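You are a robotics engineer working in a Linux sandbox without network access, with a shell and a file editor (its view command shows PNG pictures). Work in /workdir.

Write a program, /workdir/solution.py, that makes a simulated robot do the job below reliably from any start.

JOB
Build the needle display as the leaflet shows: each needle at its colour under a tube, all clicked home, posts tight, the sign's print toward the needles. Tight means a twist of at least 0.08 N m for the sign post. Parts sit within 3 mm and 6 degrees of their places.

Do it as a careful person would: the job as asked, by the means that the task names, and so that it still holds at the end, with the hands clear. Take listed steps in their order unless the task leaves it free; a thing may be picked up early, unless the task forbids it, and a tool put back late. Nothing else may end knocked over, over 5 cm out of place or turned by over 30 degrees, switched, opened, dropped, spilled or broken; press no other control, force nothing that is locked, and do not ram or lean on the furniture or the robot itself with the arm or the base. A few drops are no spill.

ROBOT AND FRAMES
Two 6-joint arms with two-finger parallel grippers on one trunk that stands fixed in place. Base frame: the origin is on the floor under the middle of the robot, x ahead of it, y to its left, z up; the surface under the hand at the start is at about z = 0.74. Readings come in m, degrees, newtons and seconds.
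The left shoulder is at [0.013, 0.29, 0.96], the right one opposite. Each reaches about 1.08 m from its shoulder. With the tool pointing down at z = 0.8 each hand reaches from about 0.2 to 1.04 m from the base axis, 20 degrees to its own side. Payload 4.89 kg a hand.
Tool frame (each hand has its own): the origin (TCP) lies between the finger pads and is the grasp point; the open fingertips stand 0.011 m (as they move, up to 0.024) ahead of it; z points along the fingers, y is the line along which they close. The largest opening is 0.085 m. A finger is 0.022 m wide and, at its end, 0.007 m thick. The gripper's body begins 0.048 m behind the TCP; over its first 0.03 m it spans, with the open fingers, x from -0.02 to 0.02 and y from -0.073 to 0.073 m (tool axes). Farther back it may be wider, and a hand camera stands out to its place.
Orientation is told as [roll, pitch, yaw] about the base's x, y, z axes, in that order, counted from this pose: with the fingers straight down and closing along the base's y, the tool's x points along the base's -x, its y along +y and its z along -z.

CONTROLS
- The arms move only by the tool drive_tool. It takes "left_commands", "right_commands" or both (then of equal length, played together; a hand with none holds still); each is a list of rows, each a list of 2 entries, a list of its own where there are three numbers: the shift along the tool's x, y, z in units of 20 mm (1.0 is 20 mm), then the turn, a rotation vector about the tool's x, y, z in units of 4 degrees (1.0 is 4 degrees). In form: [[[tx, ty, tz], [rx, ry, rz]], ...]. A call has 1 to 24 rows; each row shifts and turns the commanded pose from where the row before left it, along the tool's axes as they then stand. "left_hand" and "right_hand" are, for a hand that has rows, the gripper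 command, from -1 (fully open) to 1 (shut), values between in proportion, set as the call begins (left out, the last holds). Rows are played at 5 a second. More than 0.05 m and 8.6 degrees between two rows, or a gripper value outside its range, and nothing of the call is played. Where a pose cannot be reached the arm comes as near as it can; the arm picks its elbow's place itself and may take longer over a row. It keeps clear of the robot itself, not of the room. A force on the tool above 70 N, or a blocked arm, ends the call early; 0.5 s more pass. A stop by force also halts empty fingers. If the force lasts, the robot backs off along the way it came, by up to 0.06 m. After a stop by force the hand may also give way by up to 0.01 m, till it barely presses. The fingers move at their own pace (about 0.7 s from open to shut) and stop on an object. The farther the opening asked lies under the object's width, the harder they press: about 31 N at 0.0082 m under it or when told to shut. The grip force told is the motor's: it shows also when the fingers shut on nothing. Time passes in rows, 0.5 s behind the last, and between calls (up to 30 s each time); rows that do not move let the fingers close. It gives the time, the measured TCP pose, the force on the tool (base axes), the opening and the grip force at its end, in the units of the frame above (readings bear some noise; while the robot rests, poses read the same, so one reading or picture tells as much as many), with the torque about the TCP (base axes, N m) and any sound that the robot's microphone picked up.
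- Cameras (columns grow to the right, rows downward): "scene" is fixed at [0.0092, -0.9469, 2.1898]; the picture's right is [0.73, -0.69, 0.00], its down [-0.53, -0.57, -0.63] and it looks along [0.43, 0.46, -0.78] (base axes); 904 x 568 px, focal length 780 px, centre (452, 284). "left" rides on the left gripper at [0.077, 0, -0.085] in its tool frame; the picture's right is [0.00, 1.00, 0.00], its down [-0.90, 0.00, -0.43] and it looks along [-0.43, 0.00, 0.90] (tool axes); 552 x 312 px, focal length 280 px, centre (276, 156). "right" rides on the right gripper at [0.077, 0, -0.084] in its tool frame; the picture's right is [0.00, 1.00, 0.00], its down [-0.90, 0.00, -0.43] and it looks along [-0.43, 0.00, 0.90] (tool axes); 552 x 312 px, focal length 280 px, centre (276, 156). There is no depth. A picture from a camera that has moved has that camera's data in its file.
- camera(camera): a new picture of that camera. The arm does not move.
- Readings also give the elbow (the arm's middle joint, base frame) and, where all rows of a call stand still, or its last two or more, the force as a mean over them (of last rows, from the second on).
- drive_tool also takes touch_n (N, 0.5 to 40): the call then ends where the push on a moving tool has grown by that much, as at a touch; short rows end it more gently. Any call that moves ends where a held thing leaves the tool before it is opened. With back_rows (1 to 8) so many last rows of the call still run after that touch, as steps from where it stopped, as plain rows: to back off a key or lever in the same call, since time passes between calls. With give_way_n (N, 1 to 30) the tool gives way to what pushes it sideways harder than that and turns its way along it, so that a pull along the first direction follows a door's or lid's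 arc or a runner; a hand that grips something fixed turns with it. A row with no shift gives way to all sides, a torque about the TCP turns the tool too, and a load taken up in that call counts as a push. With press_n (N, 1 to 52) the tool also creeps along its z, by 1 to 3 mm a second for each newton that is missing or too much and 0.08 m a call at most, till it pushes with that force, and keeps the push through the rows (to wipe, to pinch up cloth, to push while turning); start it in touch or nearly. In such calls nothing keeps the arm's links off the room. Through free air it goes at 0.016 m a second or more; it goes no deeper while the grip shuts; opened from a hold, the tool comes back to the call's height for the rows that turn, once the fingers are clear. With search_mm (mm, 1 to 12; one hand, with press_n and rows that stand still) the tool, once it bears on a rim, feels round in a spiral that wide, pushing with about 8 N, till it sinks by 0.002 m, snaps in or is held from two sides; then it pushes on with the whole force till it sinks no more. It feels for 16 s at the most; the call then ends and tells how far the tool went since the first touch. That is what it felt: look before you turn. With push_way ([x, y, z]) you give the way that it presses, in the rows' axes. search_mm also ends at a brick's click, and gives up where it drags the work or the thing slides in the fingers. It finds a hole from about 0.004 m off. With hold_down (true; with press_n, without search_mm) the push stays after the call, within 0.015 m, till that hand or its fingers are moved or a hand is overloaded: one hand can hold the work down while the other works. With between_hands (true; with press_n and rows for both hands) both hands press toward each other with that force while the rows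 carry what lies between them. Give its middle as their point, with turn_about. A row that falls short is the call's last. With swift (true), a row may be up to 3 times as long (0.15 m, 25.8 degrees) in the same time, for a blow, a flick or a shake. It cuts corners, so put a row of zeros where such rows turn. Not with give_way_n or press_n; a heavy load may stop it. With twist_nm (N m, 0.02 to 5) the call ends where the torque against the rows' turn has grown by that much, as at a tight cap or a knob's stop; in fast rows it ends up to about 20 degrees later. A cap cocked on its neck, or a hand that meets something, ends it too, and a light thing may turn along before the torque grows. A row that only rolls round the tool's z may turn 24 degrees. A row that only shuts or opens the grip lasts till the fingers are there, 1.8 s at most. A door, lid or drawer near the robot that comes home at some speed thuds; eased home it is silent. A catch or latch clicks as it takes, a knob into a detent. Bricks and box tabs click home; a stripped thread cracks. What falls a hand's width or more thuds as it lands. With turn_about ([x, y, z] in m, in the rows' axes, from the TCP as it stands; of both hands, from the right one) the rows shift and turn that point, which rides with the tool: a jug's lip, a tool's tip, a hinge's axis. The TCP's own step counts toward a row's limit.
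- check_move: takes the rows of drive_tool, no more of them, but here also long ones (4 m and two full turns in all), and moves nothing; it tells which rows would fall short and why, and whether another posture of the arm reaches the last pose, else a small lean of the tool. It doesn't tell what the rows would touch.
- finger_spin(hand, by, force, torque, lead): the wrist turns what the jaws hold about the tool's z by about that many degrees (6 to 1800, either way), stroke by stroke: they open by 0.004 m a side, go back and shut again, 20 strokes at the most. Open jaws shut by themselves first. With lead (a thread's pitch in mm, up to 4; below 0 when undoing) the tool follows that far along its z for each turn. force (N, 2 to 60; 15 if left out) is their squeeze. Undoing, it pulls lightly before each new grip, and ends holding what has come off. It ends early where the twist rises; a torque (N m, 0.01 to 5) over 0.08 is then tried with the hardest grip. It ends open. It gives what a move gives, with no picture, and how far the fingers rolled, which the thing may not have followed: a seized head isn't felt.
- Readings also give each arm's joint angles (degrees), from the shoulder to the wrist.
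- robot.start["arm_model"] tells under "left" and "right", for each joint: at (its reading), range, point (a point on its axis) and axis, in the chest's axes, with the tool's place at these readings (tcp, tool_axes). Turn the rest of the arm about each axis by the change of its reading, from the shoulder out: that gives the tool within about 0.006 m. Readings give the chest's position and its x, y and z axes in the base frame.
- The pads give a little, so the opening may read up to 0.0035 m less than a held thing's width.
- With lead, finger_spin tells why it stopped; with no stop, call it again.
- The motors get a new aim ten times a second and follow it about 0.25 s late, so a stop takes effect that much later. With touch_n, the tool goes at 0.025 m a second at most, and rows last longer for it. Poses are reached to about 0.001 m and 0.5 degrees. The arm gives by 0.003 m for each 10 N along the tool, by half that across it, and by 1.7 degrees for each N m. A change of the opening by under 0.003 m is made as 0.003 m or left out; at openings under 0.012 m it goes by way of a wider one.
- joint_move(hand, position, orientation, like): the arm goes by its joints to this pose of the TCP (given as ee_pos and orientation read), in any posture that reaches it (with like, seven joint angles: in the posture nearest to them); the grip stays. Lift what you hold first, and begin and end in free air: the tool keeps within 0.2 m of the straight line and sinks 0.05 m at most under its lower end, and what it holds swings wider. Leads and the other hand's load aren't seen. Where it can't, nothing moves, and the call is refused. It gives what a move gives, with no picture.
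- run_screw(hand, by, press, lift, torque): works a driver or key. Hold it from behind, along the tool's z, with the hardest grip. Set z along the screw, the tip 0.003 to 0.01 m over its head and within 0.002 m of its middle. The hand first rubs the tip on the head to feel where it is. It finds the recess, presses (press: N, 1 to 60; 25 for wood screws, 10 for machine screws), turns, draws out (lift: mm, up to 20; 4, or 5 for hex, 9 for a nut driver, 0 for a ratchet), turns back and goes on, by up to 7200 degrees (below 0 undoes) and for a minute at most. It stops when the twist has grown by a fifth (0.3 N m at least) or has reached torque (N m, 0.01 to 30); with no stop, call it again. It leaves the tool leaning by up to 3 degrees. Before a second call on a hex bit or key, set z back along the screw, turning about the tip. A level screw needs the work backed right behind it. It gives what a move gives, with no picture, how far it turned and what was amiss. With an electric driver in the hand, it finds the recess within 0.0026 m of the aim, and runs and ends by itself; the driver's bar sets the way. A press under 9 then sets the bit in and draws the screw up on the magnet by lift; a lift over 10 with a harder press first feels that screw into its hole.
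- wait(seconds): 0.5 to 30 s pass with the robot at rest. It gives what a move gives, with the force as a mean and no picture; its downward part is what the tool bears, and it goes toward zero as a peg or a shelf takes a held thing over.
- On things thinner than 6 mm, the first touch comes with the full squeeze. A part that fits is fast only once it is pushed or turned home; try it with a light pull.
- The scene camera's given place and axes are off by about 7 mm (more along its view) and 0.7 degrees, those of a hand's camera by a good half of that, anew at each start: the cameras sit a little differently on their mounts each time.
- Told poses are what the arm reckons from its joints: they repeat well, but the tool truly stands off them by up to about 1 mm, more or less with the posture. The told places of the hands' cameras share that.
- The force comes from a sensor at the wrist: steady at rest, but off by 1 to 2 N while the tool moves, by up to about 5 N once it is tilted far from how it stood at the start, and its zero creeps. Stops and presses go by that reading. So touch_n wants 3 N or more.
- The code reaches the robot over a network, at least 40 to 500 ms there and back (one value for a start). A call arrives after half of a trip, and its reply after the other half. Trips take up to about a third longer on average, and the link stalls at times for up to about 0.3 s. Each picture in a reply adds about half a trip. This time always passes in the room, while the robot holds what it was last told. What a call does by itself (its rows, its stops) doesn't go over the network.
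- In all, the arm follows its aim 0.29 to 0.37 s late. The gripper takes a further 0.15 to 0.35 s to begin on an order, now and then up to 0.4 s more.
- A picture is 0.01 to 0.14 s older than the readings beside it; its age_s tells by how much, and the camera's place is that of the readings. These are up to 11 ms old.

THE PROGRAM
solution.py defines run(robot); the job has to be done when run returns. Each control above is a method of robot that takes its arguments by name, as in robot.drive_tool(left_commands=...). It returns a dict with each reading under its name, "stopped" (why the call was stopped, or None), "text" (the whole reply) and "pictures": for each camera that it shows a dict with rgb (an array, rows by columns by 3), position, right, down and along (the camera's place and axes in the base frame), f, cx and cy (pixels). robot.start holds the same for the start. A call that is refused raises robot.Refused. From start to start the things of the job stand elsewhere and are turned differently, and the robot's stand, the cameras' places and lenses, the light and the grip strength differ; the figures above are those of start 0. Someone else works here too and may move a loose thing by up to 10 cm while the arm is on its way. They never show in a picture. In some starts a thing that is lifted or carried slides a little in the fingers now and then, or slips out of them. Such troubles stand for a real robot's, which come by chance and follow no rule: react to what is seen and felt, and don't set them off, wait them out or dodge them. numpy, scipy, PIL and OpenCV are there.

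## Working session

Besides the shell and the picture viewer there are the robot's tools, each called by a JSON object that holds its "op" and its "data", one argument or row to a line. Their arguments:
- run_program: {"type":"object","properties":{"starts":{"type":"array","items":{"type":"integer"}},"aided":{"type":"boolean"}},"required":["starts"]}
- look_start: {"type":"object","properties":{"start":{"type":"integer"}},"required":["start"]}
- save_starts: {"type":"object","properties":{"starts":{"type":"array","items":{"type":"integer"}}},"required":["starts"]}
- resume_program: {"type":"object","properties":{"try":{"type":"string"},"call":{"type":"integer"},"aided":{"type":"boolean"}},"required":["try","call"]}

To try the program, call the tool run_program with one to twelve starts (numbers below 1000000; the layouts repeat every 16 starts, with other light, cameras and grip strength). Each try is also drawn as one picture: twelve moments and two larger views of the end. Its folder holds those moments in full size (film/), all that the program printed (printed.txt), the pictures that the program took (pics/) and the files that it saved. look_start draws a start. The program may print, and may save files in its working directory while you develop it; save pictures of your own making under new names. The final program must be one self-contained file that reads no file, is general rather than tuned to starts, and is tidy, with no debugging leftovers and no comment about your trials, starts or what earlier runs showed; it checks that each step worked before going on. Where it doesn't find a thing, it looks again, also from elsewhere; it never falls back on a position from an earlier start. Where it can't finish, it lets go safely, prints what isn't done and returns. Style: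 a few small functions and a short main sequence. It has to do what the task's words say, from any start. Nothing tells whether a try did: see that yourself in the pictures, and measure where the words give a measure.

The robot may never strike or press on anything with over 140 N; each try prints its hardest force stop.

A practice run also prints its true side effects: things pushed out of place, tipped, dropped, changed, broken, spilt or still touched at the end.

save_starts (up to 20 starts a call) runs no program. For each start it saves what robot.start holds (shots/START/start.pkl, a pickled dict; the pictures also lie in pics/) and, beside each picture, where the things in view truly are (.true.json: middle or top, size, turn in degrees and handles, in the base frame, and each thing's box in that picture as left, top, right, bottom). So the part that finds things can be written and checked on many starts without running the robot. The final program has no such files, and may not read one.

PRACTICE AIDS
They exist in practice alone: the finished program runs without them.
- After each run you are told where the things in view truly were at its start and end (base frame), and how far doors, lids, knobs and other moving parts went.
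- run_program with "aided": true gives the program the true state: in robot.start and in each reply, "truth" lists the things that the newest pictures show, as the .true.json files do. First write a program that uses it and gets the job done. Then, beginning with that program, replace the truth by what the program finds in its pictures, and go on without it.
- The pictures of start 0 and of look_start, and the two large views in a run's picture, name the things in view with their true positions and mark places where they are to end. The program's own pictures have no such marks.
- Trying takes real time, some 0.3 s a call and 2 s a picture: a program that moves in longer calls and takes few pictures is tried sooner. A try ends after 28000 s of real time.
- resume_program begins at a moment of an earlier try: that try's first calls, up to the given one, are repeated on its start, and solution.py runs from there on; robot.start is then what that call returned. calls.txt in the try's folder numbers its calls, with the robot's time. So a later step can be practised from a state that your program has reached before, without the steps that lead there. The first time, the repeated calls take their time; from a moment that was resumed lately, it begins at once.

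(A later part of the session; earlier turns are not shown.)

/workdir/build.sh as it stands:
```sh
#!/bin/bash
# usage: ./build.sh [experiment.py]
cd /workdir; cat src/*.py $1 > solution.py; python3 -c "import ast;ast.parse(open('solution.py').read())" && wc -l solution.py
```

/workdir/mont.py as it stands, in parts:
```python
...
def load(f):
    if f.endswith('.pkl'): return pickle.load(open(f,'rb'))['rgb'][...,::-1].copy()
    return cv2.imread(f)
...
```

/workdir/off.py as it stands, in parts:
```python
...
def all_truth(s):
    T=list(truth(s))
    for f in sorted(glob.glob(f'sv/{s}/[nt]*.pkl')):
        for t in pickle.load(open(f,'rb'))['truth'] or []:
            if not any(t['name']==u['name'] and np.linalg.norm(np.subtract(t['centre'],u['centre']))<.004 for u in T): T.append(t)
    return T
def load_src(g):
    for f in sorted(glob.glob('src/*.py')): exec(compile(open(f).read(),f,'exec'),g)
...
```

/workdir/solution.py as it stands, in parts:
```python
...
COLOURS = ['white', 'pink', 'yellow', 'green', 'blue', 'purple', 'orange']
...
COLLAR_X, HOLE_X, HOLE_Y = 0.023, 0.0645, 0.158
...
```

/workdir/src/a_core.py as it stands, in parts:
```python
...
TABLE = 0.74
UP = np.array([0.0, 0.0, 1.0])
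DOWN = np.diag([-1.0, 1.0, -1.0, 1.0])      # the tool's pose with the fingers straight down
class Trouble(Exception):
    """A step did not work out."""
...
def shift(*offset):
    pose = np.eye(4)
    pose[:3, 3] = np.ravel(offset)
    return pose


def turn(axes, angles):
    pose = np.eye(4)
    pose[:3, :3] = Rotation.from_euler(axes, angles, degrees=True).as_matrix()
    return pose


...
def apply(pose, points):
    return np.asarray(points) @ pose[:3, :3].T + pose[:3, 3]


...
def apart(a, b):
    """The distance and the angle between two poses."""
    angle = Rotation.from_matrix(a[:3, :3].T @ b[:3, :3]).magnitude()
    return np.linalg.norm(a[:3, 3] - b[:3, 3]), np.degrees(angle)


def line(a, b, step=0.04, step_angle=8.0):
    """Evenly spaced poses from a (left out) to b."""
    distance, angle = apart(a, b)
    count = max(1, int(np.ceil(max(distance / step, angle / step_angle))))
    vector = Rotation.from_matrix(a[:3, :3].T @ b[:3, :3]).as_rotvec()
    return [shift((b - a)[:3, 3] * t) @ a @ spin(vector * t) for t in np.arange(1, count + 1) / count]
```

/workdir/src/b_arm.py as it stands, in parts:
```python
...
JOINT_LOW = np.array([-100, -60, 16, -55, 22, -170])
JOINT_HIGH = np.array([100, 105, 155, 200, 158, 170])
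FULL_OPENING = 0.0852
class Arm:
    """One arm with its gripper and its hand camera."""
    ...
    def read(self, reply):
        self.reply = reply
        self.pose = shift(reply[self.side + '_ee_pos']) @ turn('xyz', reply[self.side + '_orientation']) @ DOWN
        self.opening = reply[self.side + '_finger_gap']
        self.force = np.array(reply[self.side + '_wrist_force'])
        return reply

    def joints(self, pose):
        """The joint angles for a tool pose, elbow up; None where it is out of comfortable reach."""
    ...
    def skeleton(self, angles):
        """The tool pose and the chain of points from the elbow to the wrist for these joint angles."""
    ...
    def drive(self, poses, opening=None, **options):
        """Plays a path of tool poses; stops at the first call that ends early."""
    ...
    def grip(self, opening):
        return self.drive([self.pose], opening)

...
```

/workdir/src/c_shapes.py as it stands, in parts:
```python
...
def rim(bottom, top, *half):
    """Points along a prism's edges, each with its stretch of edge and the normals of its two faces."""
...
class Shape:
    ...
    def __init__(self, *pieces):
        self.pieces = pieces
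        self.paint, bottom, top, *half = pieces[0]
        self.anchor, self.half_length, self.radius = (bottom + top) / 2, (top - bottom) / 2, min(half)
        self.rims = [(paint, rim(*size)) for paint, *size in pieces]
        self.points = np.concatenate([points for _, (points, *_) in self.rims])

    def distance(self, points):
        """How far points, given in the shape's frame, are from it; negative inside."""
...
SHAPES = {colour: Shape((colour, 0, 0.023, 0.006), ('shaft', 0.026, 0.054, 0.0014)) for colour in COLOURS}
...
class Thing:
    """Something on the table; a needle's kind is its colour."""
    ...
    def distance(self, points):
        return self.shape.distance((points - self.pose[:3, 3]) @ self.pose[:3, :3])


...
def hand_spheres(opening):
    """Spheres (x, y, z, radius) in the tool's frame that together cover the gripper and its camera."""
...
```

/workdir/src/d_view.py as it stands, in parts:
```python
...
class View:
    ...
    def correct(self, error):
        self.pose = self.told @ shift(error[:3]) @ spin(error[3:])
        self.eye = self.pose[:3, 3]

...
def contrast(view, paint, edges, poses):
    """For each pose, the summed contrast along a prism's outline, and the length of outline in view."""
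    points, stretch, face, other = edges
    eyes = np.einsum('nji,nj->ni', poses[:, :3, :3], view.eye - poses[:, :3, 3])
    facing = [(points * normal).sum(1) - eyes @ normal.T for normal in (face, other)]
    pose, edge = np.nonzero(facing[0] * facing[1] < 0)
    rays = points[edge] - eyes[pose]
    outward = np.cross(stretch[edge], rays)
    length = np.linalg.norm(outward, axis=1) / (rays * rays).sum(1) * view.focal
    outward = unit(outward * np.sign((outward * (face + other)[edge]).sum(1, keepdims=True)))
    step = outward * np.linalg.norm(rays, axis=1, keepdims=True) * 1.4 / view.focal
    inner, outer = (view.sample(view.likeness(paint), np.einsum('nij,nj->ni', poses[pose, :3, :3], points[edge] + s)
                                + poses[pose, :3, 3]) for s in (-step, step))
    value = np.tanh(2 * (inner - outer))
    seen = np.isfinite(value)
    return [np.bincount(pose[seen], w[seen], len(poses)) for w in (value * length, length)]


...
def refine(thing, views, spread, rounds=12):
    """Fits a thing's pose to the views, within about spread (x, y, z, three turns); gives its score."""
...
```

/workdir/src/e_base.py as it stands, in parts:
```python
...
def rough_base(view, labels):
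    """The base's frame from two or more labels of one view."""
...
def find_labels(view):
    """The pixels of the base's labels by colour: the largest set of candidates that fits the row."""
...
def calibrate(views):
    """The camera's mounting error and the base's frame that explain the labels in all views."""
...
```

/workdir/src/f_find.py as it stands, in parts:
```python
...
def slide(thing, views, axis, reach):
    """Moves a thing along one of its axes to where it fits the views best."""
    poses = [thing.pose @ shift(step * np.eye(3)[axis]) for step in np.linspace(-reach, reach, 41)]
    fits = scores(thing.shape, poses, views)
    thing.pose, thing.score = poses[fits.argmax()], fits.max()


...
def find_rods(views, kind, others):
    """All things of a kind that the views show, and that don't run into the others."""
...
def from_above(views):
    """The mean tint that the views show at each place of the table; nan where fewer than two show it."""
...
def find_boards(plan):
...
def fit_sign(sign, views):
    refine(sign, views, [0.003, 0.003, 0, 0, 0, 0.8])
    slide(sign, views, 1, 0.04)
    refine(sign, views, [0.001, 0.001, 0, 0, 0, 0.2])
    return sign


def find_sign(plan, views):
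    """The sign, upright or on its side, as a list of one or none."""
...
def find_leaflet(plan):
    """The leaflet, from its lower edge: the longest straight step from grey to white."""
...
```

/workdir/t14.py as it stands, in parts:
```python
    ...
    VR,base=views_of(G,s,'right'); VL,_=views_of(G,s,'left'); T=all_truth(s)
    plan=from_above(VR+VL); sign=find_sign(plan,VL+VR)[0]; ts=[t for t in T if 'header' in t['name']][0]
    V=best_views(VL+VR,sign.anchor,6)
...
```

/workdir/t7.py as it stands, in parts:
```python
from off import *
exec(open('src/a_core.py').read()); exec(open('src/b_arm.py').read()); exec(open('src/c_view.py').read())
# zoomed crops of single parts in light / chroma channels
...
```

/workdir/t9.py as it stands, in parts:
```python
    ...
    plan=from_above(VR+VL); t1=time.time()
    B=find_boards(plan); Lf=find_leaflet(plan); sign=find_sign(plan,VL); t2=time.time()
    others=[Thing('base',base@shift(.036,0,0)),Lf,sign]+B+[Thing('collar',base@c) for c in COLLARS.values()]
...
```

View /workdir/start0/pics/000_scene.png

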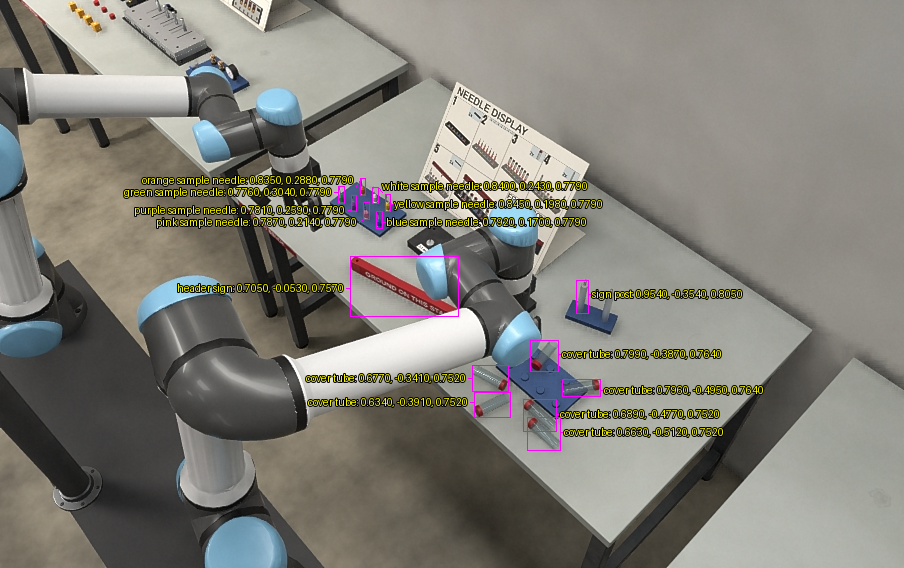

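```bash
cd /workdir; ls; ls exp runs sv/0 sv/0/pics | head -120; cat exp/e5.py; cat exp/e3.py
```

```text
body.py
build.sh
exp
geo.py
lib0.py
mont.py
off.py
old
pics
runs
shots
solution.py
src
start0
sv
t1.py
t10.py
t11.py
t12.py
t13.py
t14.py
t2.py
t3.py
t4.py
t5.py
t6.py
t7.py
t8.py
t9.py
view
exp:
common.py
e1.py
e2.py
e3.py
e4.py
e5.py

runs:
002_start0
003_start0
004_start0
005_start0
006_start0
007_start13
008_start13
009_start13
010_start0
010_start1
010_start2
010_start3
010_start4
010_start5
010_start6
010_start7
011_start10
011_start11
011_start12
011_start13
011_start14
011_start15
011_start8
011_start9

sv/0:
cal.pkl
calls.txt
film
film.png
n0.pkl
n1.pkl
n2.pkl
n3.pkl
n4.pkl
n5.pkl
pics
printed.txt
solution.py
t0.pkl
t1.pkl
t2.pkl
t3.pkl
t4.pkl
t5.pkl
t6.pkl
t7.pkl

sv/0/pics:
000_left.json
000_left.png
000_right.json
000_right.png
000_scene.json
000_scene.png
003_left.json
003_left.png
006_left.json
006_left.png
008_left.json
008_left.png
011_left.json
011_left.png
013_left.json
013_left.png
016_left.json
016_left.png
018_left.json
018_left.png
021_left.json
021_left.png
024_left.json
024_left.png
027_left.json
027_left.png
031_right.json
031_right.png
033_right.json
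033_right.png
036_right.json
036_right.png
039_right.json
039_right.png
041_right.json
041_right.png
044_right.json
044_right.png
046_right.json
046_right.png
049_right.json
049_right.png
051_right.json
051_right.png
054_right.json
054_right.png
057_right.json
057_right.png
059_right.json
059_right.png
def gaze(point,dist,head,lean):
    ray=np.array([-np.sin(np.radians(18)),0,np.cos(np.radians(18))])
    return shift(point)@turn('z',head)@turn('y',-lean)@DOWN@shift(-np.array([0.077,0,-0.085])-dist*ray)
def run(robot):
    L,R=Arm(robot,'left'),Arm(robot,'right')
    jtravel(R,shift(0.55,-0.55,1.02)@DOWN); calib(L)
    def views(a,tag,specs):
        for k,(x,y,dist,head) in enumerate(specs):
            for lean in (5,15,25,35):
                P=gaze([x,y,0.75],dist,head,lean)
                if a.joints(P) is not None: break
            else: continue
            jtravel(a,P); snap(a,'%s%d'%(tag,k))
    views(L,'n',[(0.80,0.32,0.28,0),(0.80,0.32,0.28,70),(0.80,0.32,0.28,-70),(0.70,0.05,0.30,0),(0.70,0.05,0.30,-150),(0.88,0.05,0.36,0)])
    jtravel(L,shift(0.55,0.55,1.02)@DOWN); calib(R)
    views(R,'t',[(0.70,-0.05,0.30,0),(0.70,-0.25,0.30,0),(0.70,-0.45,0.30,0),(0.78,-0.42,0.30,-70),(0.78,-0.28,0.30,70),(0.90,-0.25,0.33,0),(0.90,-0.42,0.33,0),(0.93,-0.30,0.33,40)])
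    pickle.dump(dict(L=(L.camera_error,L.base),R=(R.camera_error,R.base),truth=robot.start['truth']),open('cal.pkl','wb'))
def ins(a,name,word,P,press,depth=0.015,search=3):
    jtravel(a,shift(0,0,0.06)@P); a.settle(shift(0,0,depth)@P); brief('over',a); snap(a,name+'o')
    print('  target',np.round(P[:3,3],4))
    a.move(shift(0,0,-0.004)@P,0.002,touch_n=4); brief('touch',a)
    a.drive([a.pose]*3,press_n=press,search_mm=search,push_way=list(a.pose[:3,:3].T@-UP)); brief('search',a); snap(a,name+'i')
def pick(a,P,part,op):
    jtravel(a,shift(-0.02,0,0.07)@P,opening=op); a.move(shift(0,0,0.02)@P,0.02); a.settle(P)
    inh=inverse(a.pose)@part; a.grip(0); brief('shut',a); a.move(shift(0,0,0.02)@P,0.005); a.move(shift(-0.02,0,0.07)@P); brief('lift',a); return inh
def run(robot):
    L,R=Arm(robot,'left'),Arm(robot,'right')
    jtravel(R,shift(0.6,-0.5,1.0)@DOWN); calib(L)
    jtravel(L,shift(0.6,0.5,1.0)@DOWN); calib(R)
    for col,c,lean,off in (('orange',(0.832,-0.331),0,0),('blue',(0.831,-0.376),25,0.002)):
        part=shift(*c,0.752); inh=pick(R,part@grasp(0.06,lean,0.01),part,0.04)
        ins(R,col,'tube',R.base@shift(LABELS[col]+[COLLAR_X+off,0,0])@inverse(inh),20)
        R.move(shift(0,0,0.004)@R.pose,0.001,touch_n=4); brief('pull',R)
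        R.grip(0.04); R.move(shift(0,0,0.08)@R.pose); snap(R,col+'d')
    for k,(c,lean,az) in enumerate((((0.924,-0.303),35,35),((0.954,-0.355),10,0))):
        part=shift(*c,0.745); inh=pick(R,part@grasp(0.09,lean,0.01),part,0.035)
        seat=R.base@shift(HOLE_X,HOLE_Y*(1-2*k),-0.006)
        jtravel(R,shift(0.8,-0.2,0.97)@DOWN)
        ins(R,'post%d'%k,'post',seat@turn('z',az)@inverse(inh),8,0.012)
        R.grip(0.035); R.move(shift(-0.02,0,0.07)@R.pose); snap(R,'post%dd'%k); tp(R,'post')
        a=R if k else L
        if not k: jtravel(R,shift(0.6,-0.5,1.0)@DOWN)
        P=a.base@shift(HOLE_X,HOLE_Y*(1-2*k),-0.006)@grasp(0.09,0,0.01)
        jtravel(a,shift(-0.03,0,0.06)@P,opening=0.035); a.move(shift(0,0,0.03)@P); a.settle(P)
        for _ in range(3):
            a.read(robot.finger_spin(hand=a.side,by=1800,force=25,torque=0.15,lead=1.0)); brief('spin',a)
            if a.reply['stopped']: break
        a.move(shift(-0.01,0,0.06)@a.pose); snap(a,'post%ds'%k); tp(a,'post')
        if not k: jtravel(L,shift(0.6,0.5,1.0)@DOWN)
    part=shift(0.665,0.033,0.74)@turn('z',14); R.move(shift(0,0,0.03)@R.pose); jtravel(R,shift(0.7,-0.1,0.95)@DOWN)
    inh=pick(R,part@turn('z',90)@grasp(0.02,20,0.01),part,0.04)
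    R.move(shift(0,0,0.12)@R.pose); snap(R,'signh'); tp(R,'sign')
    ins(R,'sign','sign',R.base@shift(HOLE_X,0,0.095)@inverse(inh),25,0.02); tp(R,'sign')
    R.move(shift(0,0,0.004)@R.pose,0.001,touch_n=5); brief('pull',R)
    R.grip(0.04); R.move(shift(-0.01,0,0.04)@R.pose); snap(R,'signd'); tp(R,'sign')
```

```bash
cd /workdir; python3 - <<'E'
import pickle,numpy as np
from off import *
G=globals(); load_src(G)
for s in (0,5):
    st=pickle.load(open(f'shots/{s}/start.pkl','rb'))
    class Rb: start=st
    for side in ('left','right'):
        a=Arm(Rb,side); print(side,st[side+'_joint angles'] if side+'_joint angles' in st else list(st), np.round(a.joints(a.pose),1))
    if s==0: print([ (j['at'],j['range'],j['axis']) for j in st['arm_model']['left']['joints']] if isinstance(st['arm_model']['left'],dict) and 'joints' in st['arm_model']['left'] else st['arm_model']['left'])
for s in (0,1,3): print([(t['centre'][2],t['tilt'],t['size']) for t in all_truth(s) if 'tube' in t['name']])
E
grep -h "stopped\|heard" runs/00[5-9]*/printed.txt | cut -c1-330 | sed -n '1,12p'; sed -n 1,12p runs/007_start13/calls.txt | cut -c1-200
```

```text
left [19.8, 13.0, 0.0, 94.3, 107.3, 90.0, 19.8] [ 19.8  13.   94.3 107.3  90.   19.8]
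right [-13.2, 9.0, 0.0, 93.8, 102.7, 89.9, -13.1] [-13.2   9.   93.8 102.8  89.9 -13.1]
{'at': [19.77, 13.03, 0.0, 94.27, 107.3, 89.96, 19.79], 'range': [[-170.0, 170.0], [-95.0, 112.0], [0.0, 0.0], [2.0, 164.0], [-66.0, 273.0], [-170.0, 170.0], [-175.0, 175.0]], 'point': [[0.06, 0.42, 0.0], [0.0133, 0.2901, 0.0], [0.0133, 0.2901, 0.0], [0.1478, 0.381, 0.4141], [0.5, 0.2544, 0.2975], [0.457, 0.1349, 0.2975], [0.5511, 0.101, 0.1975]], 'axis': [[0.0, 0.0, -1.0], [0.3383, 0.941, 0.0], [0.0, 0.0, 0.0], [0.3383, 0.941, 0.0], [-0.3383, -0.941, 0.0], [0.941, -0.3383, -0.0001], [0.0003, 0.0006, 1.0]], 'slides': [False, False, False, False, False, False, False], 'tcp': [0.5511, 0.1009, 0.0554], 'tool_axes': [[-1.0, -0.0002, 0.0003], [-0.0002, 1.0, -0.0006], [-0.0003, -0.0006, -1.0]]}
left [2.6, 20.6, 0.0, 81.8, 102.4, 90.0, 2.5] [  2.6  20.6  81.8 102.4  90.    2.6]
right [-0.5, 7.4, 0.0, 105.5, 112.9, 90.0, -0.6] [ -0.6   7.4 105.6 113.   90.   -0.6]
[(0.752, 90, [0.025, 0.025, 0.075]), (0.752, 90, [0.025, 0.025, 0.075]), (0.752, 90, [0.025, 0.025, 0.075]), (0.752, 90, [0.025, 0.025, 0.075]), (0.752, 90, [0.025, 0.025, 0.075]), (0.764, 90, [0.025, 0.025, 0.075]), (0.764, 91, [0.025, 0.025, 0.075])]
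[(0.764, 90, [0.025, 0.025, 0.075]), (0.789, 0, [0.025, 0.025, 0.075]), (0.764, 89, [0.025, 0.025, 0.075]), (0.752, 90, [0.025, 0.025, 0.075]), (0.759, 101, [0.025, 0.025, 0.075]), (0.759, 101, [0.025, 0.025, 0.075]), (0.764, 90, [0.025, 0.025, 0.075])]
[(0.752, 90, [0.025, 0.025, 0.075]), (0.752, 90, [0.025, 0.025, 0.075]), (0.761, 76, [0.025, 0.025, 0.075]), (0.752, 90, [0.025, 0.025, 0.075]), (0.764, 90, [0.025, 0.025, 0.075]), (0.752, 90, [0.025, 0.025, 0.075]), (0.752, 90, [0.025, 0.025, 0.075])]
touch t 38.6 [0.83   0.0281 0.802 ] [-0.2, -25.1, -24.7] F [0.9 0.  1.5] T [0.05, -0.02, 0.04] gap 0.0127 30.8 | stopped in row 9 (left hand): the force on the tool changed by as much as was asked; the commanded pose now lies on the row's line, as far along as the tool got ["stopped in row 9 (left hand): the force on the tool ch
search t 46.4 [0.829  0.0288 0.8002] [-0.2, -27.4, -24.4] F [-0.1  0.7  2.5] T [0.09, 0.0, 0.02] gap 0.0125 30.5 | stopped in row 3 (left hand): it sank and bears again, or is held from two sides; the commanded pose is now the measured one ['the left tool went since the first touch: [-0.0011, 0.0009, -0.0017]', 'heard: snap', 's
pull t 48.7 [0.829  0.0287 0.8002] [-0.2, -27.3, -24.4] F [ 0.  -0.1 -1.6] T [0.09, -0.05, 0.02] gap 0.0125 31.2 | stopped in row 5 (left hand): the force on the tool changed by as much as was asked; the commanded pose now lies on the row's line, as far along as the tool got ["stopped in row 5 (left hand): the force on the tool 
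touch t 70.1 [ 0.8317 -0.0145  0.8077] [0.0, -24.9, -25.0] F [-0.7  0.3  0.9] T [0.0, -0.05, 0.01] gap 0.0127 31.1 | stopped in row 5 (left hand): the force on the tool changed by as much as was asked; the commanded pose now lies on the row's line, as far along as the tool got ["stopped in row 5 (left hand): the force on the too
search t 77.7 [ 0.8294 -0.0139  0.8014] [0.3, -26.2, -25.0] F [ 0.4 -0.2  1.8] T [0.07, 0.03, 0.03] gap 0.0125 31.0 | stopped in row 3 (left hand): it sank and bears again, or is held from two sides; the commanded pose is now the measured one ['the left tool went since the first touch: [-0.0014, 0.0001, -0.0004]', 'stopped in ro
touch t 107.3 [ 0.8308 -0.0546  0.8059] [0.1, -24.7, -25.2] F [-2.1 -1.4  1. ] T [0.01, -0.08, 0.04] gap 0.0127 31.0 | stopped in row 7 (left hand): the force on the tool changed by as much as was asked; the commanded pose now lies on the row's line, as far along as the tool got ["stopped in row 7 (left hand): the force on the t
search t 115.0 [ 0.8288 -0.0555  0.7995] [1.4, -27.5, -25.5] F [-1.  -1.2  1.5] T [0.08, -0.13, 0.08] gap 0.0125 30.8 | stopped in row 3 (left hand): it sank and bears again, or is held from two sides; the commanded pose is now the measured one ['the left tool went since the first touch: [-0.0014, -0.0004, -0.0016]', 'heard: sna
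pull t 117.4 [ 0.8288 -0.0555  0.7996] [1.4, -27.4, -25.5] F [-1.9 -0.2 -1.2] T [0.11, -0.03, 0.06] gap 0.0125 30.5 | stopped in row 5 (left hand): the force on the tool changed by as much as was asked; the commanded pose now lies on the row's line, as far along as the tool got ["stopped in row 5 (left hand): the force on the to
touch t 148.4 [ 0.8305 -0.0986  0.8072] [0.0, -25.1, -24.9] F [-0.6 -0.1  0.2] T [0.01, -0.09, 0.04] gap 0.0127 30.9 | stopped in row 6 (left hand): the force on the tool changed by as much as was asked; the commanded pose now lies on the row's line, as far along as the tool got ["stopped in row 6 (left hand): the force on the t
search t 155.5 [ 0.8294 -0.097   0.8002] [0.0, -26.5, -25.0] F [-0.8  0.7  1.6] T [0.09, -0.07, 0.02] gap 0.0125 30.9 | stopped in row 3 (left hand): it sank and bears again, or is held from two sides; the commanded pose is now the measured one ['the left tool went since the first touch: [-0.0009, 0.0008, -0.0014]', 'heard: snap
pull t 157.6 [ 0.8295 -0.0971  0.8003] [0.2, -26.1, -25.1] F [-1.   0.2 -0.9] T [0.13, -0.03, 0.04] gap 0.0125 31.1 | stopped in row 4 (left hand): the force on the tool changed by as much as was asked; the commanded pose now lies on the row's line, as far along as the tool got ["stopped in row 4 (left hand): the force on the to
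touch t 182.8 [ 0.8308 -0.1393  0.8053] [0.1, -25.1, -25.2] F [-0.7 -0.1  0.9] T [0.04, -0.05, 0.02] gap 0.0127 30.8 | stopped in row 7 (left hand): the force on the tool changed by as much as was asked; the commanded pose now lies on the row's line, as far along as the tool got ["stopped in row 7 (left hand): the force on the t
1 2.2 s drive_tool
2 4.8 s drive_tool
3 4.9 s camera
4 8.0 s drive_tool
5 8.1 s camera
6 11.4 s drive_tool
7 11.5 s camera
8 14.7 s drive_tool
9 14.8 s camera
10 18.8 s drive_tool
11 22.7 s drive_tool
12 22.8 s camera
```

```bash
cd /workdir; python3 - <<'E'
import re
p='src/c_shapes.py'; s=open(p).read()
s=s.replace("""        self.rims = [(paint, rim(*size)) for paint, *size in pieces]
        self.points = np.concatenate([points for _, (points, *_) in self.rims])
""","""        rims = [(paint, rim(*size)) for paint, *size in pieces]
        self.rims = [(paint, edges[:, self.distance(1.001 * edges[0]) > -1e-5]) for paint, edges in rims]
        self.points = np.concatenate([edges[0] for _, edges in self.rims])
""")
open(p,'w').write(s)
p='src/d_view.py'; s=open(p).read()
s=s.replace("value = np.tanh(2 * (inner - outer))","value = np.tanh(2 * (inner - outer)).clip(-0.2)")
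open(p,'w').write(s)
p='src/f_find.py'; s=open(p).read()
s=s.replace("""    refine(sign, views, [0.003, 0.003, 0, 0, 0, 0.8])
    slide(sign, views, 1, 0.04)
    refine(sign, views, [0.001, 0.001, 0, 0, 0, 0.2])
    return sign""","""    for scale in (1, 0.5, 0.2):
        refine(sign, views, scale * np.array([0.003, 0.003, 0, 0, 0, 0.8]))
        slide(sign, views, 1, scale * 0.05)
    return sign""").replace("np.linspace(-reach, reach, 41)","np.linspace(-reach, reach, 81)")
open(p,'w').write(s)
s=open('t9.py').read().replace("sign=find_sign(plan,VL)","sign=find_sign(plan,VL+VR)[0]"); open('t9.py','w').write(s)
E
python3 - <<'E'
import os; os.chdir('/workdir')
from off import *
G=globals(); load_src(G)
for k in ('tube','post','sign','white'): print(k,[e.shape[1] for _,e in SHAPES[k].rims],[rim(*p[1:]).shape[1] for p in SHAPES[k].pieces])
E
(python3 t9.py 0 1 2 3 4 5 6 7 > /tmp/a.txt 2>&1 &  python3 t9.py 8 9 10 11 12 13 14 15 > /tmp/b.txt 2>&1; wait); cat /tmp/a.txt /tmp/b.txt
```

```text
tube [48, 240] [64, 256]
post [320, 48, 80] [336, 64, 96]
sign [188] [188]
white [112, 112] [112, 128]
0 sign 0.72 [0.1,0.1,0.0] -180.3 [0.   0.77] t 1.4 1.8
   tube 1.6 0.67[-0.2,1.4,0.2] 0.60[-0.2,1.2,0.2] 0.59[0.3,0.1,0.2] 0.59[-1.7,1.6,0.2] 0.59[-0.9,0.2,0.2] 0.59[-0.8,2.1,0.2] 0.58[0.0,0.3,0.2] 0.23(-)
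   sign post 2.8 0.37(-) 0.37[0.3,0.8,-5.7] 0.28(-)
   needle 6.4 wh0.40[-1.0,-0.7,0.0] wh0.26(-) wh0.23(-) wh0.23(-) wh0.22(-) wh0.21(-) pi0.42[-0.2,-0.2,0.0] ye0.53[-0.3,-0.1,0.0] gr0.37[0.2,-1.6,0.0] bl0.32[0.1,-0.7,0.0] pu0.35[0.4,-1.2,0.0] pu0.28(-) or0.50[-0.9,-1.2,0.0]
1 sign 0.65 [-1.2,-0.1,0.0] -359.9 [0.69  nan] t 1.1 1.7
   tube 1.9 0.69[-0.9,-0.9,0.2] 0.67[-0.9,-0.5,0.2] 0.67[-0.5,0.5,1.5] 0.66[-0.9,0.6,1.9] 0.63[-1.4,-0.7,1.0] 0.62[-1.2,-0.7,0.2] 0.54[-1.3,-0.3,0.5]
   sign post 2.7 0.39[-1.4,-0.1,-0.0] 0.39(-) 0.38(-) 0.22(-)
   needle 4.2 wh0.43[-0.1,-1.0,0.0] wh0.28(-) wh0.25(-) wh0.20(-) pi0.38[0.4,-1.4,0.0] ye0.47[-0.6,-0.9,0.0] gr0.45[0.0,-1.8,0.0] bl0.22[-1.6,-0.2,0.0] pu0.35[-0.4,-1.4,0.0] or0.50[-0.3,-1.2,0.0]
2 sign 0.69 [1.1,-0.6,0.0] -179.7 [0.03 0.73] t 1.3 1.7
   tube 2.2 0.67[1.0,1.1,0.2] 0.66[0.1,1.9,0.2] 0.66[0.0,1.1,0.2] 0.64[0.4,0.7,1.9] 0.64[-0.1,0.9,1.7] 0.60[0.4,1.2,0.2] 0.47[-0.9,1.5,0.5] 0.27(-)
   sign post 2.7 0.45(-) 0.43[-0.5,1.0,-0.0] 0.35(-)
   needle 5.2 wh0.35(-) wh0.35[0.7,-0.6,0.0] wh0.26(-) wh0.21(-) wh0.20(-) pi0.41[0.1,-0.0,0.0] ye0.43[0.7,0.4,0.0] gr0.40[1.0,-1.5,0.0] bl0.27[1.3,-0.1,0.0] pu0.35[0.4,0.1,0.0] or0.48[0.7,-0.2,0.0]
3 sign 0.63 [0.6,0.4,0.0] -0.7 [0.75 0.17] t 1.1 1.8
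   tube 1.5 0.73[0.4,0.8,0.2] 0.72[0.2,1.2,0.2] 0.71[-0.7,0.3,0.6] 0.70[0.4,1.0,-1.3] 0.67[-0.0,1.2,0.2] 0.66[0.2,1.0,-0.7] 0.61[0.7,-0.7,0.2]
   sign post 4.0 0.41(-) 0.36[0.6,1.0,-0.0] 0.22(-) 0.22(-) 0.21(-)
   needle 5.5 wh0.35[0.4,1.3,0.0] wh0.25(-) wh0.24(-) wh0.20(-) wh0.20(-) pi0.42[0.5,0.6,0.0] ye0.44[1.1,1.5,0.0] gr0.36[0.4,0.3,0.0] bl0.31[1.1,1.2,0.0] pu0.34[0.5,0.3,0.0] or0.45[0.9,1.3,0.0]
4 sign 0.61 [-0.6,-0.1,0.0] -0.1 [0.73 0.2 ] t 1.1 1.9
   tube 2.2 0.71[-0.3,0.2,0.2] 0.70[-1.3,-0.0,5.5] 0.70[-0.2,-1.2,0.2] 0.67[-0.1,-1.0,0.2] 0.64[0.8,-2.5,0.2] 0.49[-1.0,-1.3,0.5] 0.39(-) 0.25(-) 0.25(-)
   sign post 3.0 0.47[-0.8,0.4,-0.0] 0.43(-) 0.32(-) 0.28(-)
   needle 5.4 wh0.36[-0.2,1.4,0.0] wh0.25(-) wh0.24(-) wh0.23(-) wh0.22(-) pi0.46[0.1,1.2,0.0] ye0.41[-0.2,1.4,0.0] gr0.43[-0.0,0.8,0.0] gr0.22(-) bl0.35[-0.1,1.4,0.0] pu0.38[0.7,0.8,0.0] or0.44[-0.5,1.5,0.0]
5 sign 0.77 [-0.7,0.1,0.0] -179.6 [0.   0.71] t 1.4 1.5
   tube 2.2 0.70[0.1,0.4,0.2] 0.67[-2.1,0.3,0.2] 0.67[0.4,0.1,0.2] 0.63[0.1,-0.1,0.2] 0.62[-0.3,-0.9,0.2] 0.34[-0.8,0.5,0.5] 0.27(-)
   sign post 2.7 0.45(-) 0.42[-1.1,-0.3,-0.0]
   needle 5.7 wh0.39[-0.3,-0.3,0.0] wh0.25(-) wh0.24(-) wh0.22(-) wh0.20(-) pi0.41[-0.1,0.2,0.0] ye0.52[-0.1,-0.7,0.0] gr0.39[-0.5,-0.7,0.0] gr0.22(-) bl0.34[0.2,-0.4,0.0] pu0.36[0.2,-0.6,0.0] or0.58[0.1,0.1,0.0]
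6 sign 0.74 [0.6,-0.1,0.0] -179.9 [0.   0.66] t 1.2 2.0
   tube 1.7 0.68[1.3,1.0,0.2] 0.67[1.3,0.9,0.2] 0.65[-0.5,0.4,2.0] 0.64[0.3,0.0,0.2] 0.58[-0.3,-0.7,0.2] 0.58[-0.2,-0.3,0.2] 0.47[0.2,1.1,0.5]
   sign post 2.6 0.40(-) 0.39[-0.2,0.7,-0.0] 0.33(-)
   needle 5.4 wh0.43[0.7,1.2,0.0] wh0.25(-) wh0.21(-) wh0.20(-) pi0.43[1.4,1.0,0.0] ye0.47[0.9,0.8,0.0] gr0.43[1.0,-0.2,0.0] bl0.35[1.8,0.3,0.0] pu0.36[1.2,0.6,0.0] pu0.26(-) or0.51[0.7,0.7,0.0]
7 sign 0.62 [0.3,-1.3,0.0] -0.4 [0.79 0.05] t 1.8 1.7
   tube 1.9 0.61[-0.7,2.2,-1.1] 0.59[1.5,-0.1,0.2] 0.57[-0.2,1.4,0.2] 0.55[-0.2,0.0,0.2] 0.53[-0.6,1.5,0.2] 0.49[-0.4,1.6,0.5] 0.41[-0.7,1.0,0.5]
   sign post 2.8 0.39[-0.2,1.1,-0.0] 0.36(-) 0.22(-)
   needle 5.2 wh0.40[-0.0,-1.0,0.0] wh0.33(-) wh0.30(-) wh0.29(-) wh0.25(-) wh0.23(-) wh0.23(-) pi0.42[0.8,-1.0,0.0] pi0.20(-) ye0.48[0.3,0.0,0.0] gr0.41[0.8,-1.3,0.0] bl0.32[1.1,-0.4,0.0] pu0.36[0.7,-0.9,0.0] or0.51[0.5,-0.9,0.0]
8 sign 0.58 [-0.8,-0.8,0.0] -360.3 [0.79 0.  ] t 1.7 1.8
   tube 1.8 0.65[2.1,-1.6,0.2] 0.61[1.7,-1.5,0.2] 0.59[3.6,0.6,0.2] 0.58[2.3,-0.5,0.6] 0.58[5.0,-1.8,0.2] 0.56[2.8,-3.1,0.2] 0.40[1.6,-0.1,0.5] 0.27(-)
   sign post 3.1 0.43[1.8,-0.2,-0.0] 0.41(-) 0.40(-) 0.27(-)
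   needle 5.2 wh0.36[-3.0,-1.2,0.0] wh0.31(-) wh0.29(-) wh0.26(-) wh0.25(-) wh0.25(-) pi0.42[-1.9,-0.7,0.0] ye0.44[-1.9,-0.6,0.0] gr0.37[-1.9,-1.4,0.0] gr0.21(-) bl0.22[-2.9,-0.2,0.0] pu0.33[-1.9,-0.9,0.0] or0.47[-1.6,-0.6,0.0]
9 sign 0.75 [0.7,1.2,0.0] -180.2 [ nan 0.58] t 1.1 1.6
   tube 2.4 0.73[-0.2,0.8,0.2] 0.69[-0.5,1.0,0.7] 0.63[0.8,0.6,0.2] 0.61[-0.3,2.2,0.2] 0.58[-1.0,1.4,0.5] 0.55[-0.5,0.2,0.2] 0.37(-)
   sign post 2.7 0.39[-0.2,0.4,-0.0] 0.27(-) 0.25(-) 0.22(-)
   needle 5.2 wh0.38[0.9,-0.4,0.0] wh0.32(-) wh0.24(-) wh0.23(-) wh0.21(-) pi0.46[1.5,0.0,0.0] ye0.41[1.1,-0.0,0.0] bl0.41[0.9,0.2,0.0] pu0.40[1.3,-1.0,0.0] or0.43[0.5,-0.2,0.0] or0.32(-)
10 sign 0.72 [1.0,1.3,0.0] -179.6 [0.2  0.73] t 1.1 1.6
   tube 1.4 0.71[1.2,1.3,0.2] 0.71[1.2,1.1,0.2] 0.69[0.7,0.2,0.2] 0.66[0.5,0.3,0.2] 0.63[0.8,1.1,0.2] 0.37(-) 0.35(-) 0.21(-)
   sign post 2.7 0.44[-0.6,-0.3,-0.0] 0.44(-) 0.22(-)
   needle 5.8 wh0.34[0.2,0.5,0.0] wh0.32(-) wh0.25(-) wh0.25(-) wh0.22(-) pi0.42[0.8,0.9,0.0] ye0.39[0.4,1.1,0.0] gr0.36[0.6,0.3,0.0] bl0.28[1.8,0.4,0.0] pu0.33[0.9,0.5,0.0] or0.42[0.8,0.4,0.0] or0.37(-)
11 sign 0.64 [-0.1,-0.2,0.0] -180.0 [0.   0.83] t 1.5 1.9
   tube 2.8 0.63[1.4,-0.5,-1.2] 0.62[0.1,-1.5,0.2] 0.61[0.1,-1.0,0.2] 0.60[-0.2,-1.0,2.0] 0.56[-0.2,-0.1,0.2] 0.38[0.2,-1.1,0.5] 0.34[0.8,-0.7,0.5] 0.30(-) 0.24(-) 0.23(-)
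   sign post 3.0 0.41[0.0,-1.1,-5.1] 0.35(-) 0.35(-) 0.29(-) 0.24(-)
   needle 5.3 wh0.32(-) wh0.31[-1.2,0.0,0.0] wh0.23(-) wh0.22(-) wh0.20(-) pi0.47[-0.5,-0.4,0.0] ye0.37[-0.5,0.2,0.0] gr0.38[-1.2,-0.1,0.0] bl0.40[0.0,-0.4,0.0] pu0.36[-0.6,-0.4,0.0] or0.39[-1.0,-0.1,0.0]
12 sign 0.64 [-0.3,-1.3,0.0] -360.4 [0.83 0.  ] t 1.3 2.0
   tube 2.9 0.69[-0.6,-0.5,0.2] 0.60[-0.4,-1.8,0.2] 0.59[-1.9,-1.2,0.2] 0.58[-0.5,0.2,0.2] 0.52[-0.8,-0.8,0.1] 0.50[-1.3,-1.8,0.5] 0.26(-) 0.21(-)
   sign post 2.8 0.41[-1.8,-0.4,-0.0] 0.39[-1.0,-1.4,-0.0] 0.32(-) 0.24(-) 0.23(-)
   needle 6.3 wh0.39[-0.4,-0.8,0.0] wh0.21(-) wh0.21(-) pi0.42[-1.3,-0.5,0.0] ye0.47[-1.0,-0.2,0.0] gr0.37[-0.3,-1.0,0.0] bl0.26[0.2,-0.3,0.0] pu0.33[-1.0,-0.4,0.0] or0.48[-0.6,0.0,0.0] or0.32(-)
13 sign 0.60 [-0.2,0.6,0.0] -179.9 [0.   0.79] t 1.1 1.7
   tube 1.6 0.66[2.5,-1.7,0.2] 0.65[1.1,-0.2,0.2] 0.61[1.8,-1.0,0.2] 0.58[0.6,-1.0,1.4] 0.42(-) 0.36[1.6,0.4,0.5] 0.36[1.5,0.2,0.5]
   sign post 2.9 0.44[1.2,-0.9,-0.0] 0.38(-) 0.38(-)
   needle 5.8 wh0.36[-1.3,-0.5,0.0] wh0.22(-) pi0.42[-0.7,-0.7,0.0] ye0.43[-0.8,-0.2,0.0] gr0.42[-0.5,-1.9,0.0] gr0.23(-) bl0.30[-0.3,-0.5,0.0] pu0.33[-0.3,-1.3,0.0] pu0.27(-) or0.48[-0.7,-0.7,0.0]
14 sign 0.59 [0.1,0.5,0.0] -0.3 [0.8 0. ] t 1.5 1.7
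   tube 1.6 0.64[-1.7,-0.3,0.2] 0.62[-0.8,0.4,0.2] 0.60[-2.8,-0.7,0.2] 0.60[-0.8,-0.3,0.2] 0.58[-1.6,0.4,0.4] 0.55[-1.2,-2.0,0.3] 0.48[-1.7,-1.5,0.5] 0.25(-)
   sign post 2.9 0.36[-0.5,-0.6,-6.9] 0.34(-) 0.31(-) 0.26(-) 0.22(-)
   needle 6.6 wh0.25(-) wh0.21(-) pi0.44[0.0,0.7,0.0] ye0.37[-0.1,1.2,0.0] gr0.42[-0.1,-0.0,0.0] bl0.34[0.4,0.4,0.0] pu0.35[-0.1,0.9,0.0] pu0.24(-) or0.41[-0.5,1.1,0.0]
15 sign 0.60 [-0.5,0.4,0.0] -360.5 [0.77 0.35] t 1.3 2.4
   tube 1.8 0.62[-0.3,0.5,1.5] 0.61[-1.8,0.1,0.2] 0.60[-1.2,-1.1,0.2] 0.59[-1.6,-0.3,0.2] 0.56[-0.7,-0.3,0.2] 0.34(-) 0.34(-)
   sign post 3.4 0.37[-1.4,-0.2,-6.6] 0.34(-) 0.26(-)
   needle 4.8 wh0.35[0.2,0.5,0.0] wh0.26(-) wh0.26(-) wh0.26(-) pi0.43[0.3,0.3,0.0] ye0.41[0.6,0.7,0.0] gr0.39[1.0,0.1,0.0] bl0.32[0.5,0.8,0.0] pu0.36[1.3,0.3,0.0] pu0.25(-) or0.44[0.3,0.6,0.0]
```

```bash
cd /workdir
python3 - <<'E'
p='src/b_arm.py'; s=open(p).read()
s=s.replace("""        self.opening = reply[self.side + '_finger_gap']
""","""        self.angles = np.delete(reply[self.side + '_joint angles'], 2)
        self.opening = reply[self.side + '_finger_gap']
""")
s=s.replace("""        self.force = np.array(reply[self.side + '_wrist_force'])
""","""        self.force, self.torque = (np.array(reply[self.side + name]) for name in ('_wrist_force', '_wrist_torque'))
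""")
open(p,'w').write(s)
E
cat > src/g_bench.py <<'E'


# ---------------------------------------------------------------- moving among the things

PARK = shift(0.42, -0.62, 1.05) @ DOWN      # of the right arm
DETOURS = sorted(itertools.product((0, 3, 6, 10, 15, 22), (0, 15, 35)), key=lambda way: 3 * way[0] + way[1])


class Bench:
    """The two arms and what is known about the things on the table."""

    def __init__(self, robot):
        self.arms = [Arm(robot, 'left'), Arm(robot, 'right')]
        self.base = None
        self.bare = None            # the places where the table is seen to be bare
        self.fixtures, self.loose = [], []
        self.fitted = []            # the kinds and seats of the parts on the base

    def things(self, but=None):
        parts = [('base', shift(0.036, 0, 0))] + [('collar', seat) for seat in COLLARS.values()] + self.fitted
        built = [] if self.base is None else [Thing(kind, self.base @ seat) for kind, seat in parts]
        return built + self.fixtures + [thing for thing in self.loose if thing is not but]

    def arms_for(self, point):
        """Both arms, the nearer one first."""
        return self.arms if point[1] > 0 else self.arms[::-1]


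def room(arm, postures, opening, things, held=None):
    """The least gap between the things and an arm, with what it holds, over these postures."""
    if any(angles is None for angles in postures):
        return -np.inf
    hand, spheres = hand_spheres(opening), []
    if held:
        hand = np.vstack([hand, np.pad(apply(held.pose, held.shape.points), [(0, 0), (0, 1)])])
    for tool, links in map(arm.skeleton, postures):
        links = np.vstack([np.linspace(*links[:2], 6), links[2:]])
        spheres += [np.c_[apply(tool, hand[:, :3]), hand[:, 3]], np.c_[links, np.full(len(links), 0.062)]]
    *centres, radii = np.concatenate(spheres).T
    centres = np.transpose(centres)
    return (np.min([centres[:, 2] - TABLE] + [thing.distance(centres) for thing in things], 0) - radii).min()


def route(arm, goal, opening, things):
    """Tool poses that lead to a goal by the joints, with the arm raised and folded as far as the things ask."""
    start, end = arm.angles, arm.joints(goal)
    if end is None:
        raise Trouble('a pose is out of reach')
    need = room(arm, [start, end], opening, things, arm.held)
    for lift, fold in DETOURS:
        detour = np.array([0, -lift - fold / 2, fold, fold / 2 - lift, 0, 0])
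        count = int(((np.abs(end - start) + 3 * np.abs(detour)) / [2.5, 2.5, 4, 6, 6, 6]).max()) + 2
        t = np.linspace(0, np.pi, count + 1)[1:, None]
        way = (start + (end - start) * (1 - np.cos(t)) / 2 + detour * np.sin(t)).clip(JOINT_LOW - 4, JOINT_HIGH + 4)
        if room(arm, way, opening, things, arm.held) > min(0.02, need - 0.2 * abs(need)):
            poses = [arm.skeleton(angles)[0] for angles in way]
            return [pose for a, b in zip([arm.pose] + poses, poses) for pose in line(a, b, 0.048, 8.4)]
    raise Trouble('no free way for the arm')


def park(bench, arm):
    place = arm.mirror @ PARK @ arm.mirror
    if apart(arm.pose, place)[0] > 0.02:
        arm.drive(route(arm, place, arm.opening, bench.things()))


def travel(bench, arm, goal, opening=None):
    """Takes an arm through free air to a pose, once the other arm is out of the way."""
    park(bench, next(other for other in bench.arms if other is not arm))
    reply = arm.drive(route(arm, goal, max(arm.opening, opening or 0), bench.things()), opening)
    if reply['stopped'] or apart(arm.pose, goal)[0] > 0.005:
        raise Trouble('the arm did not get through: %s' % reply['stopped'])


def gaze(point, distance, heading, lean):
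    """The tool pose from which the hand's camera sees a point clear of the fingers."""
    ray = apply(turn('y', -18), distance * UP)
    return shift(point) @ turn('yz', [-lean, heading]) @ DOWN @ shift(-ray - [0.077, 0, -0.085])


def look_at(bench, arm, point, distance, heading=0, lean=5):
    """A view of a point from about this distance, heading and lean, or from as near to them as the arm gets."""
    changes = itertools.product((0, 0.04, 0.08), (0, 20, -20, 45, -45, 90, -90), (0, 10, 20, 30))
    for farther, aside, flatter in sorted(changes, key=lambda c: 400 * c[0] + abs(c[1]) + c[2]):
        pose = gaze(point, distance + farther, heading + aside, lean + flatter)
        if room(arm, [arm.joints(pose)], arm.opening, bench.things(), arm.held) > 0.025:
            travel(bench, arm, pose)
            return arm.look()
    raise Trouble('no way to look at a place')


# ---------------------------------------------------------------- looking round

def sweep(bench, arm, heading):
    """Views of an arm's half of the table."""
    arm.grip(FULL_OPENING)
    side = 1 if arm.side == 'left' else -1
    rows = [(0.64, 5, 1), (0.78, 5, -1), (0.92, 20, 1)]
    return [look_at(bench, arm, [x, side * y, TABLE], 0.31, heading, lean)
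            for x, lean, order in rows for y in (0.48, 0.26, 0.04)[::order]]


def best_base(views):
    view, labels = max(((view, find_labels(view)) for view in views), key=lambda sighting: len(sighting[1]))
    if len(labels) < 3:
        raise Trouble('the labels on the base are not in view')
    return rough_base(view, labels)


def learn_camera(bench, arm, views):
    """Finds out how the hand's camera sits, from these views and more of the base's labels."""
    point = apply(best_base(views), [0, 0.06 if arm.side == 'left' else -0.06, 0])
    views += [look_at(bench, arm, point, 0.22, heading, lean) for heading, lean in ((-90, 0), (0, 25), (90, 0))]
    arm.camera_error = calibrate(views)[0]
    for view in views:
        view.correct(arm.camera_error)


def survey(bench, heading=0):
    """Looks over the whole table and finds all things on it anew."""
    views = []
    for arm in bench.arms[::-1]:
        seen = sweep(bench, arm, heading)
        if not arm.camera_error.any():
            learn_camera(bench, arm, seen)
        views += seen
    plan = from_above(views)
    bench.base = best_base(views)
    bench.bare = (np.abs(plan) < [0.08, 0.08, 0.35]).all(-1)
    bench.fixtures, bench.loose = [find_leaflet(plan)] + find_boards(plan), []
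    wanted = [kind for kind, _ in SEATS]
    for kind, _ in bench.fitted:
        wanted.remove(kind)
    for kind in ['sign', 'tube', 'post'] + COLOURS[::-1]:
        if kind in wanted:
            others = [thing for thing in bench.things() if thing.kind != 'studs']
            found = find_sign(plan, views) if kind == 'sign' else find_rods(views, kind, others)
            bench.loose += found[:wanted.count(kind)]
E
cat > src/h_seats.py <<'E'

SEATS = ([(colour, COLLARS[colour] @ shift(0, 0, 0.007)) for colour in COLOURS[::-1]]
         + [('tube', COLLARS[colour]) for colour in COLOURS]
         + [('post', shift(HOLE_X, y, -0.006)) for y in (HOLE_Y, -HOLE_Y)]
         + [('sign', shift(HOLE_X, 0, 0.094))])
E
cat > exp/s1.py <<'E'

import pickle
def run(robot):
    bench=Bench(robot); log=[]
    look=Arm.look
    def spy(self):
        v=look(self); p=self.shot['pictures'][self.side]
        log.append(dict(side=self.side,picture={k:p[k] for k in ('rgb','position','right','down','along','f','cx','cy')},pose=self.pose,opening=self.opening,truth=self.shot.get('truth'))); return v
    Arm.look=spy
    survey(bench)
    print('t',bench.arms[0].reply['t'],[(t.kind,round(t.score,2)) for t in bench.loose])
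    n=len(log)
    for arm in bench.arms:
        park(bench,arm)
    pickle.dump(dict(log=log,n=n,err={a.side:a.camera_error for a in bench.arms},base=bench.base,truth=robot.start['truth']),open('survey.pkl','wb'))
E
./build.sh exp/s1.py
```

```text
779 solution.py
```

{"op": "run_program", "data": {
  "starts": [0],
  "aided": true
}}

```text
start 0: the program ran to its end; ended at 147 s after 56 calls; force stops 0; side effects: none; picture: runs/012_start0/film.png
truly, at the start (base frame, m): header sign middle [0.705, -0.053, 0.757], turned -76.0 degrees; white sample needle middle [0.84, 0.243, 0.779], turned -83.0 degrees; pink sample needle middle [0.787, 0.214, 0.779], turned -83.0 degrees; yellow sample needle middle [0.845, 0.198, 0.779], turned -83.0 degrees; green sample needle middle [0.776, 0.304, 0.779], turned -83.0 degrees; blue sample needle middle [0.792, 0.17, 0.779], turned -83.0 degrees; purple sample needle middle [0.781, 0.259, 0.779], turned -83.0 degrees; orange sample needle middle [0.835, 0.288, 0.779], turned -83.0 degrees; cover tube middle [0.677, -0.341, 0.752], turned -166.0 degrees; cover tube middle [0.634, -0.391, 0.752], turned -15.0 degrees; cover tube middle [0.689, -0.477, 0.752], turned 179.0 degrees; cover tube middle [0.663, -0.512, 0.752], turned 179.0 degrees; cover tube middle [0.782, -0.288, 0.752], turned 46.0 degrees; cover tube middle [0.799, -0.387, 0.764], turned 99.0 degrees; cover tube middle [0.796, -0.495, 0.764], turned -120.0 degrees; sign post middle [0.954, -0.354, 0.805], turned -69.0 degrees
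truly, at the end (base frame, m): header sign middle [0.705, -0.053, 0.757], turned -76.0 degrees; white sample needle middle [0.84, 0.243, 0.779], turned -83.0 degrees; pink sample needle middle [0.787, 0.214, 0.779], turned -83.0 degrees; yellow sample needle middle [0.845, 0.198, 0.779], turned -83.0 degrees; green sample needle middle [0.776, 0.304, 0.779], turned -83.0 degrees; blue sample needle middle [0.792, 0.17, 0.779], turned -83.0 degrees; purple sample needle middle [0.781, 0.259, 0.779], turned -83.0 degrees; orange sample needle middle [0.835, 0.288, 0.779], turned -83.0 degrees; cover tube middle [0.677, -0.341, 0.752], turned -166.0 degrees; cover tube middle [0.634, -0.391, 0.752], turned -15.0 degrees; cover tube middle [0.689, -0.477, 0.752], turned 179.0 degrees; cover tube middle [0.663, -0.512, 0.752], turned 179.0 degrees; cover tube middle [0.782, -0.288, 0.752], turned 46.0 degrees; cover tube middle [0.799, -0.387, 0.764], turned 99.0 degrees; cover tube middle [0.796, -0.495, 0.764], turned -120.0 degrees; sign post middle [0.954, -0.354, 0.805], turned -69.0 degrees
t 109.6 [('sign', np.float64(0.68)), ('tube', np.float64(0.65)), ('tube', np.float64(0.63)), ('tube', np.float64(0.61)), ('tube', np.float64(0.6)), ('tube', np.float64(0.59)), ('tube', np.float64(0.58)), ('tube', np.float64(0.57)), ('post', np.float64(0.31)), ('post', np.float64(0.29)), ('orange', np.float64(0.55)), ('purple', np.float64(0.38)), ('blue', np.float64(0.3)), ('green', np.float64(0.4)), ('yellow', np.float64(0.56)), ('pink', np.float64(0.44)), ('white', np.float64(0.47))]
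```

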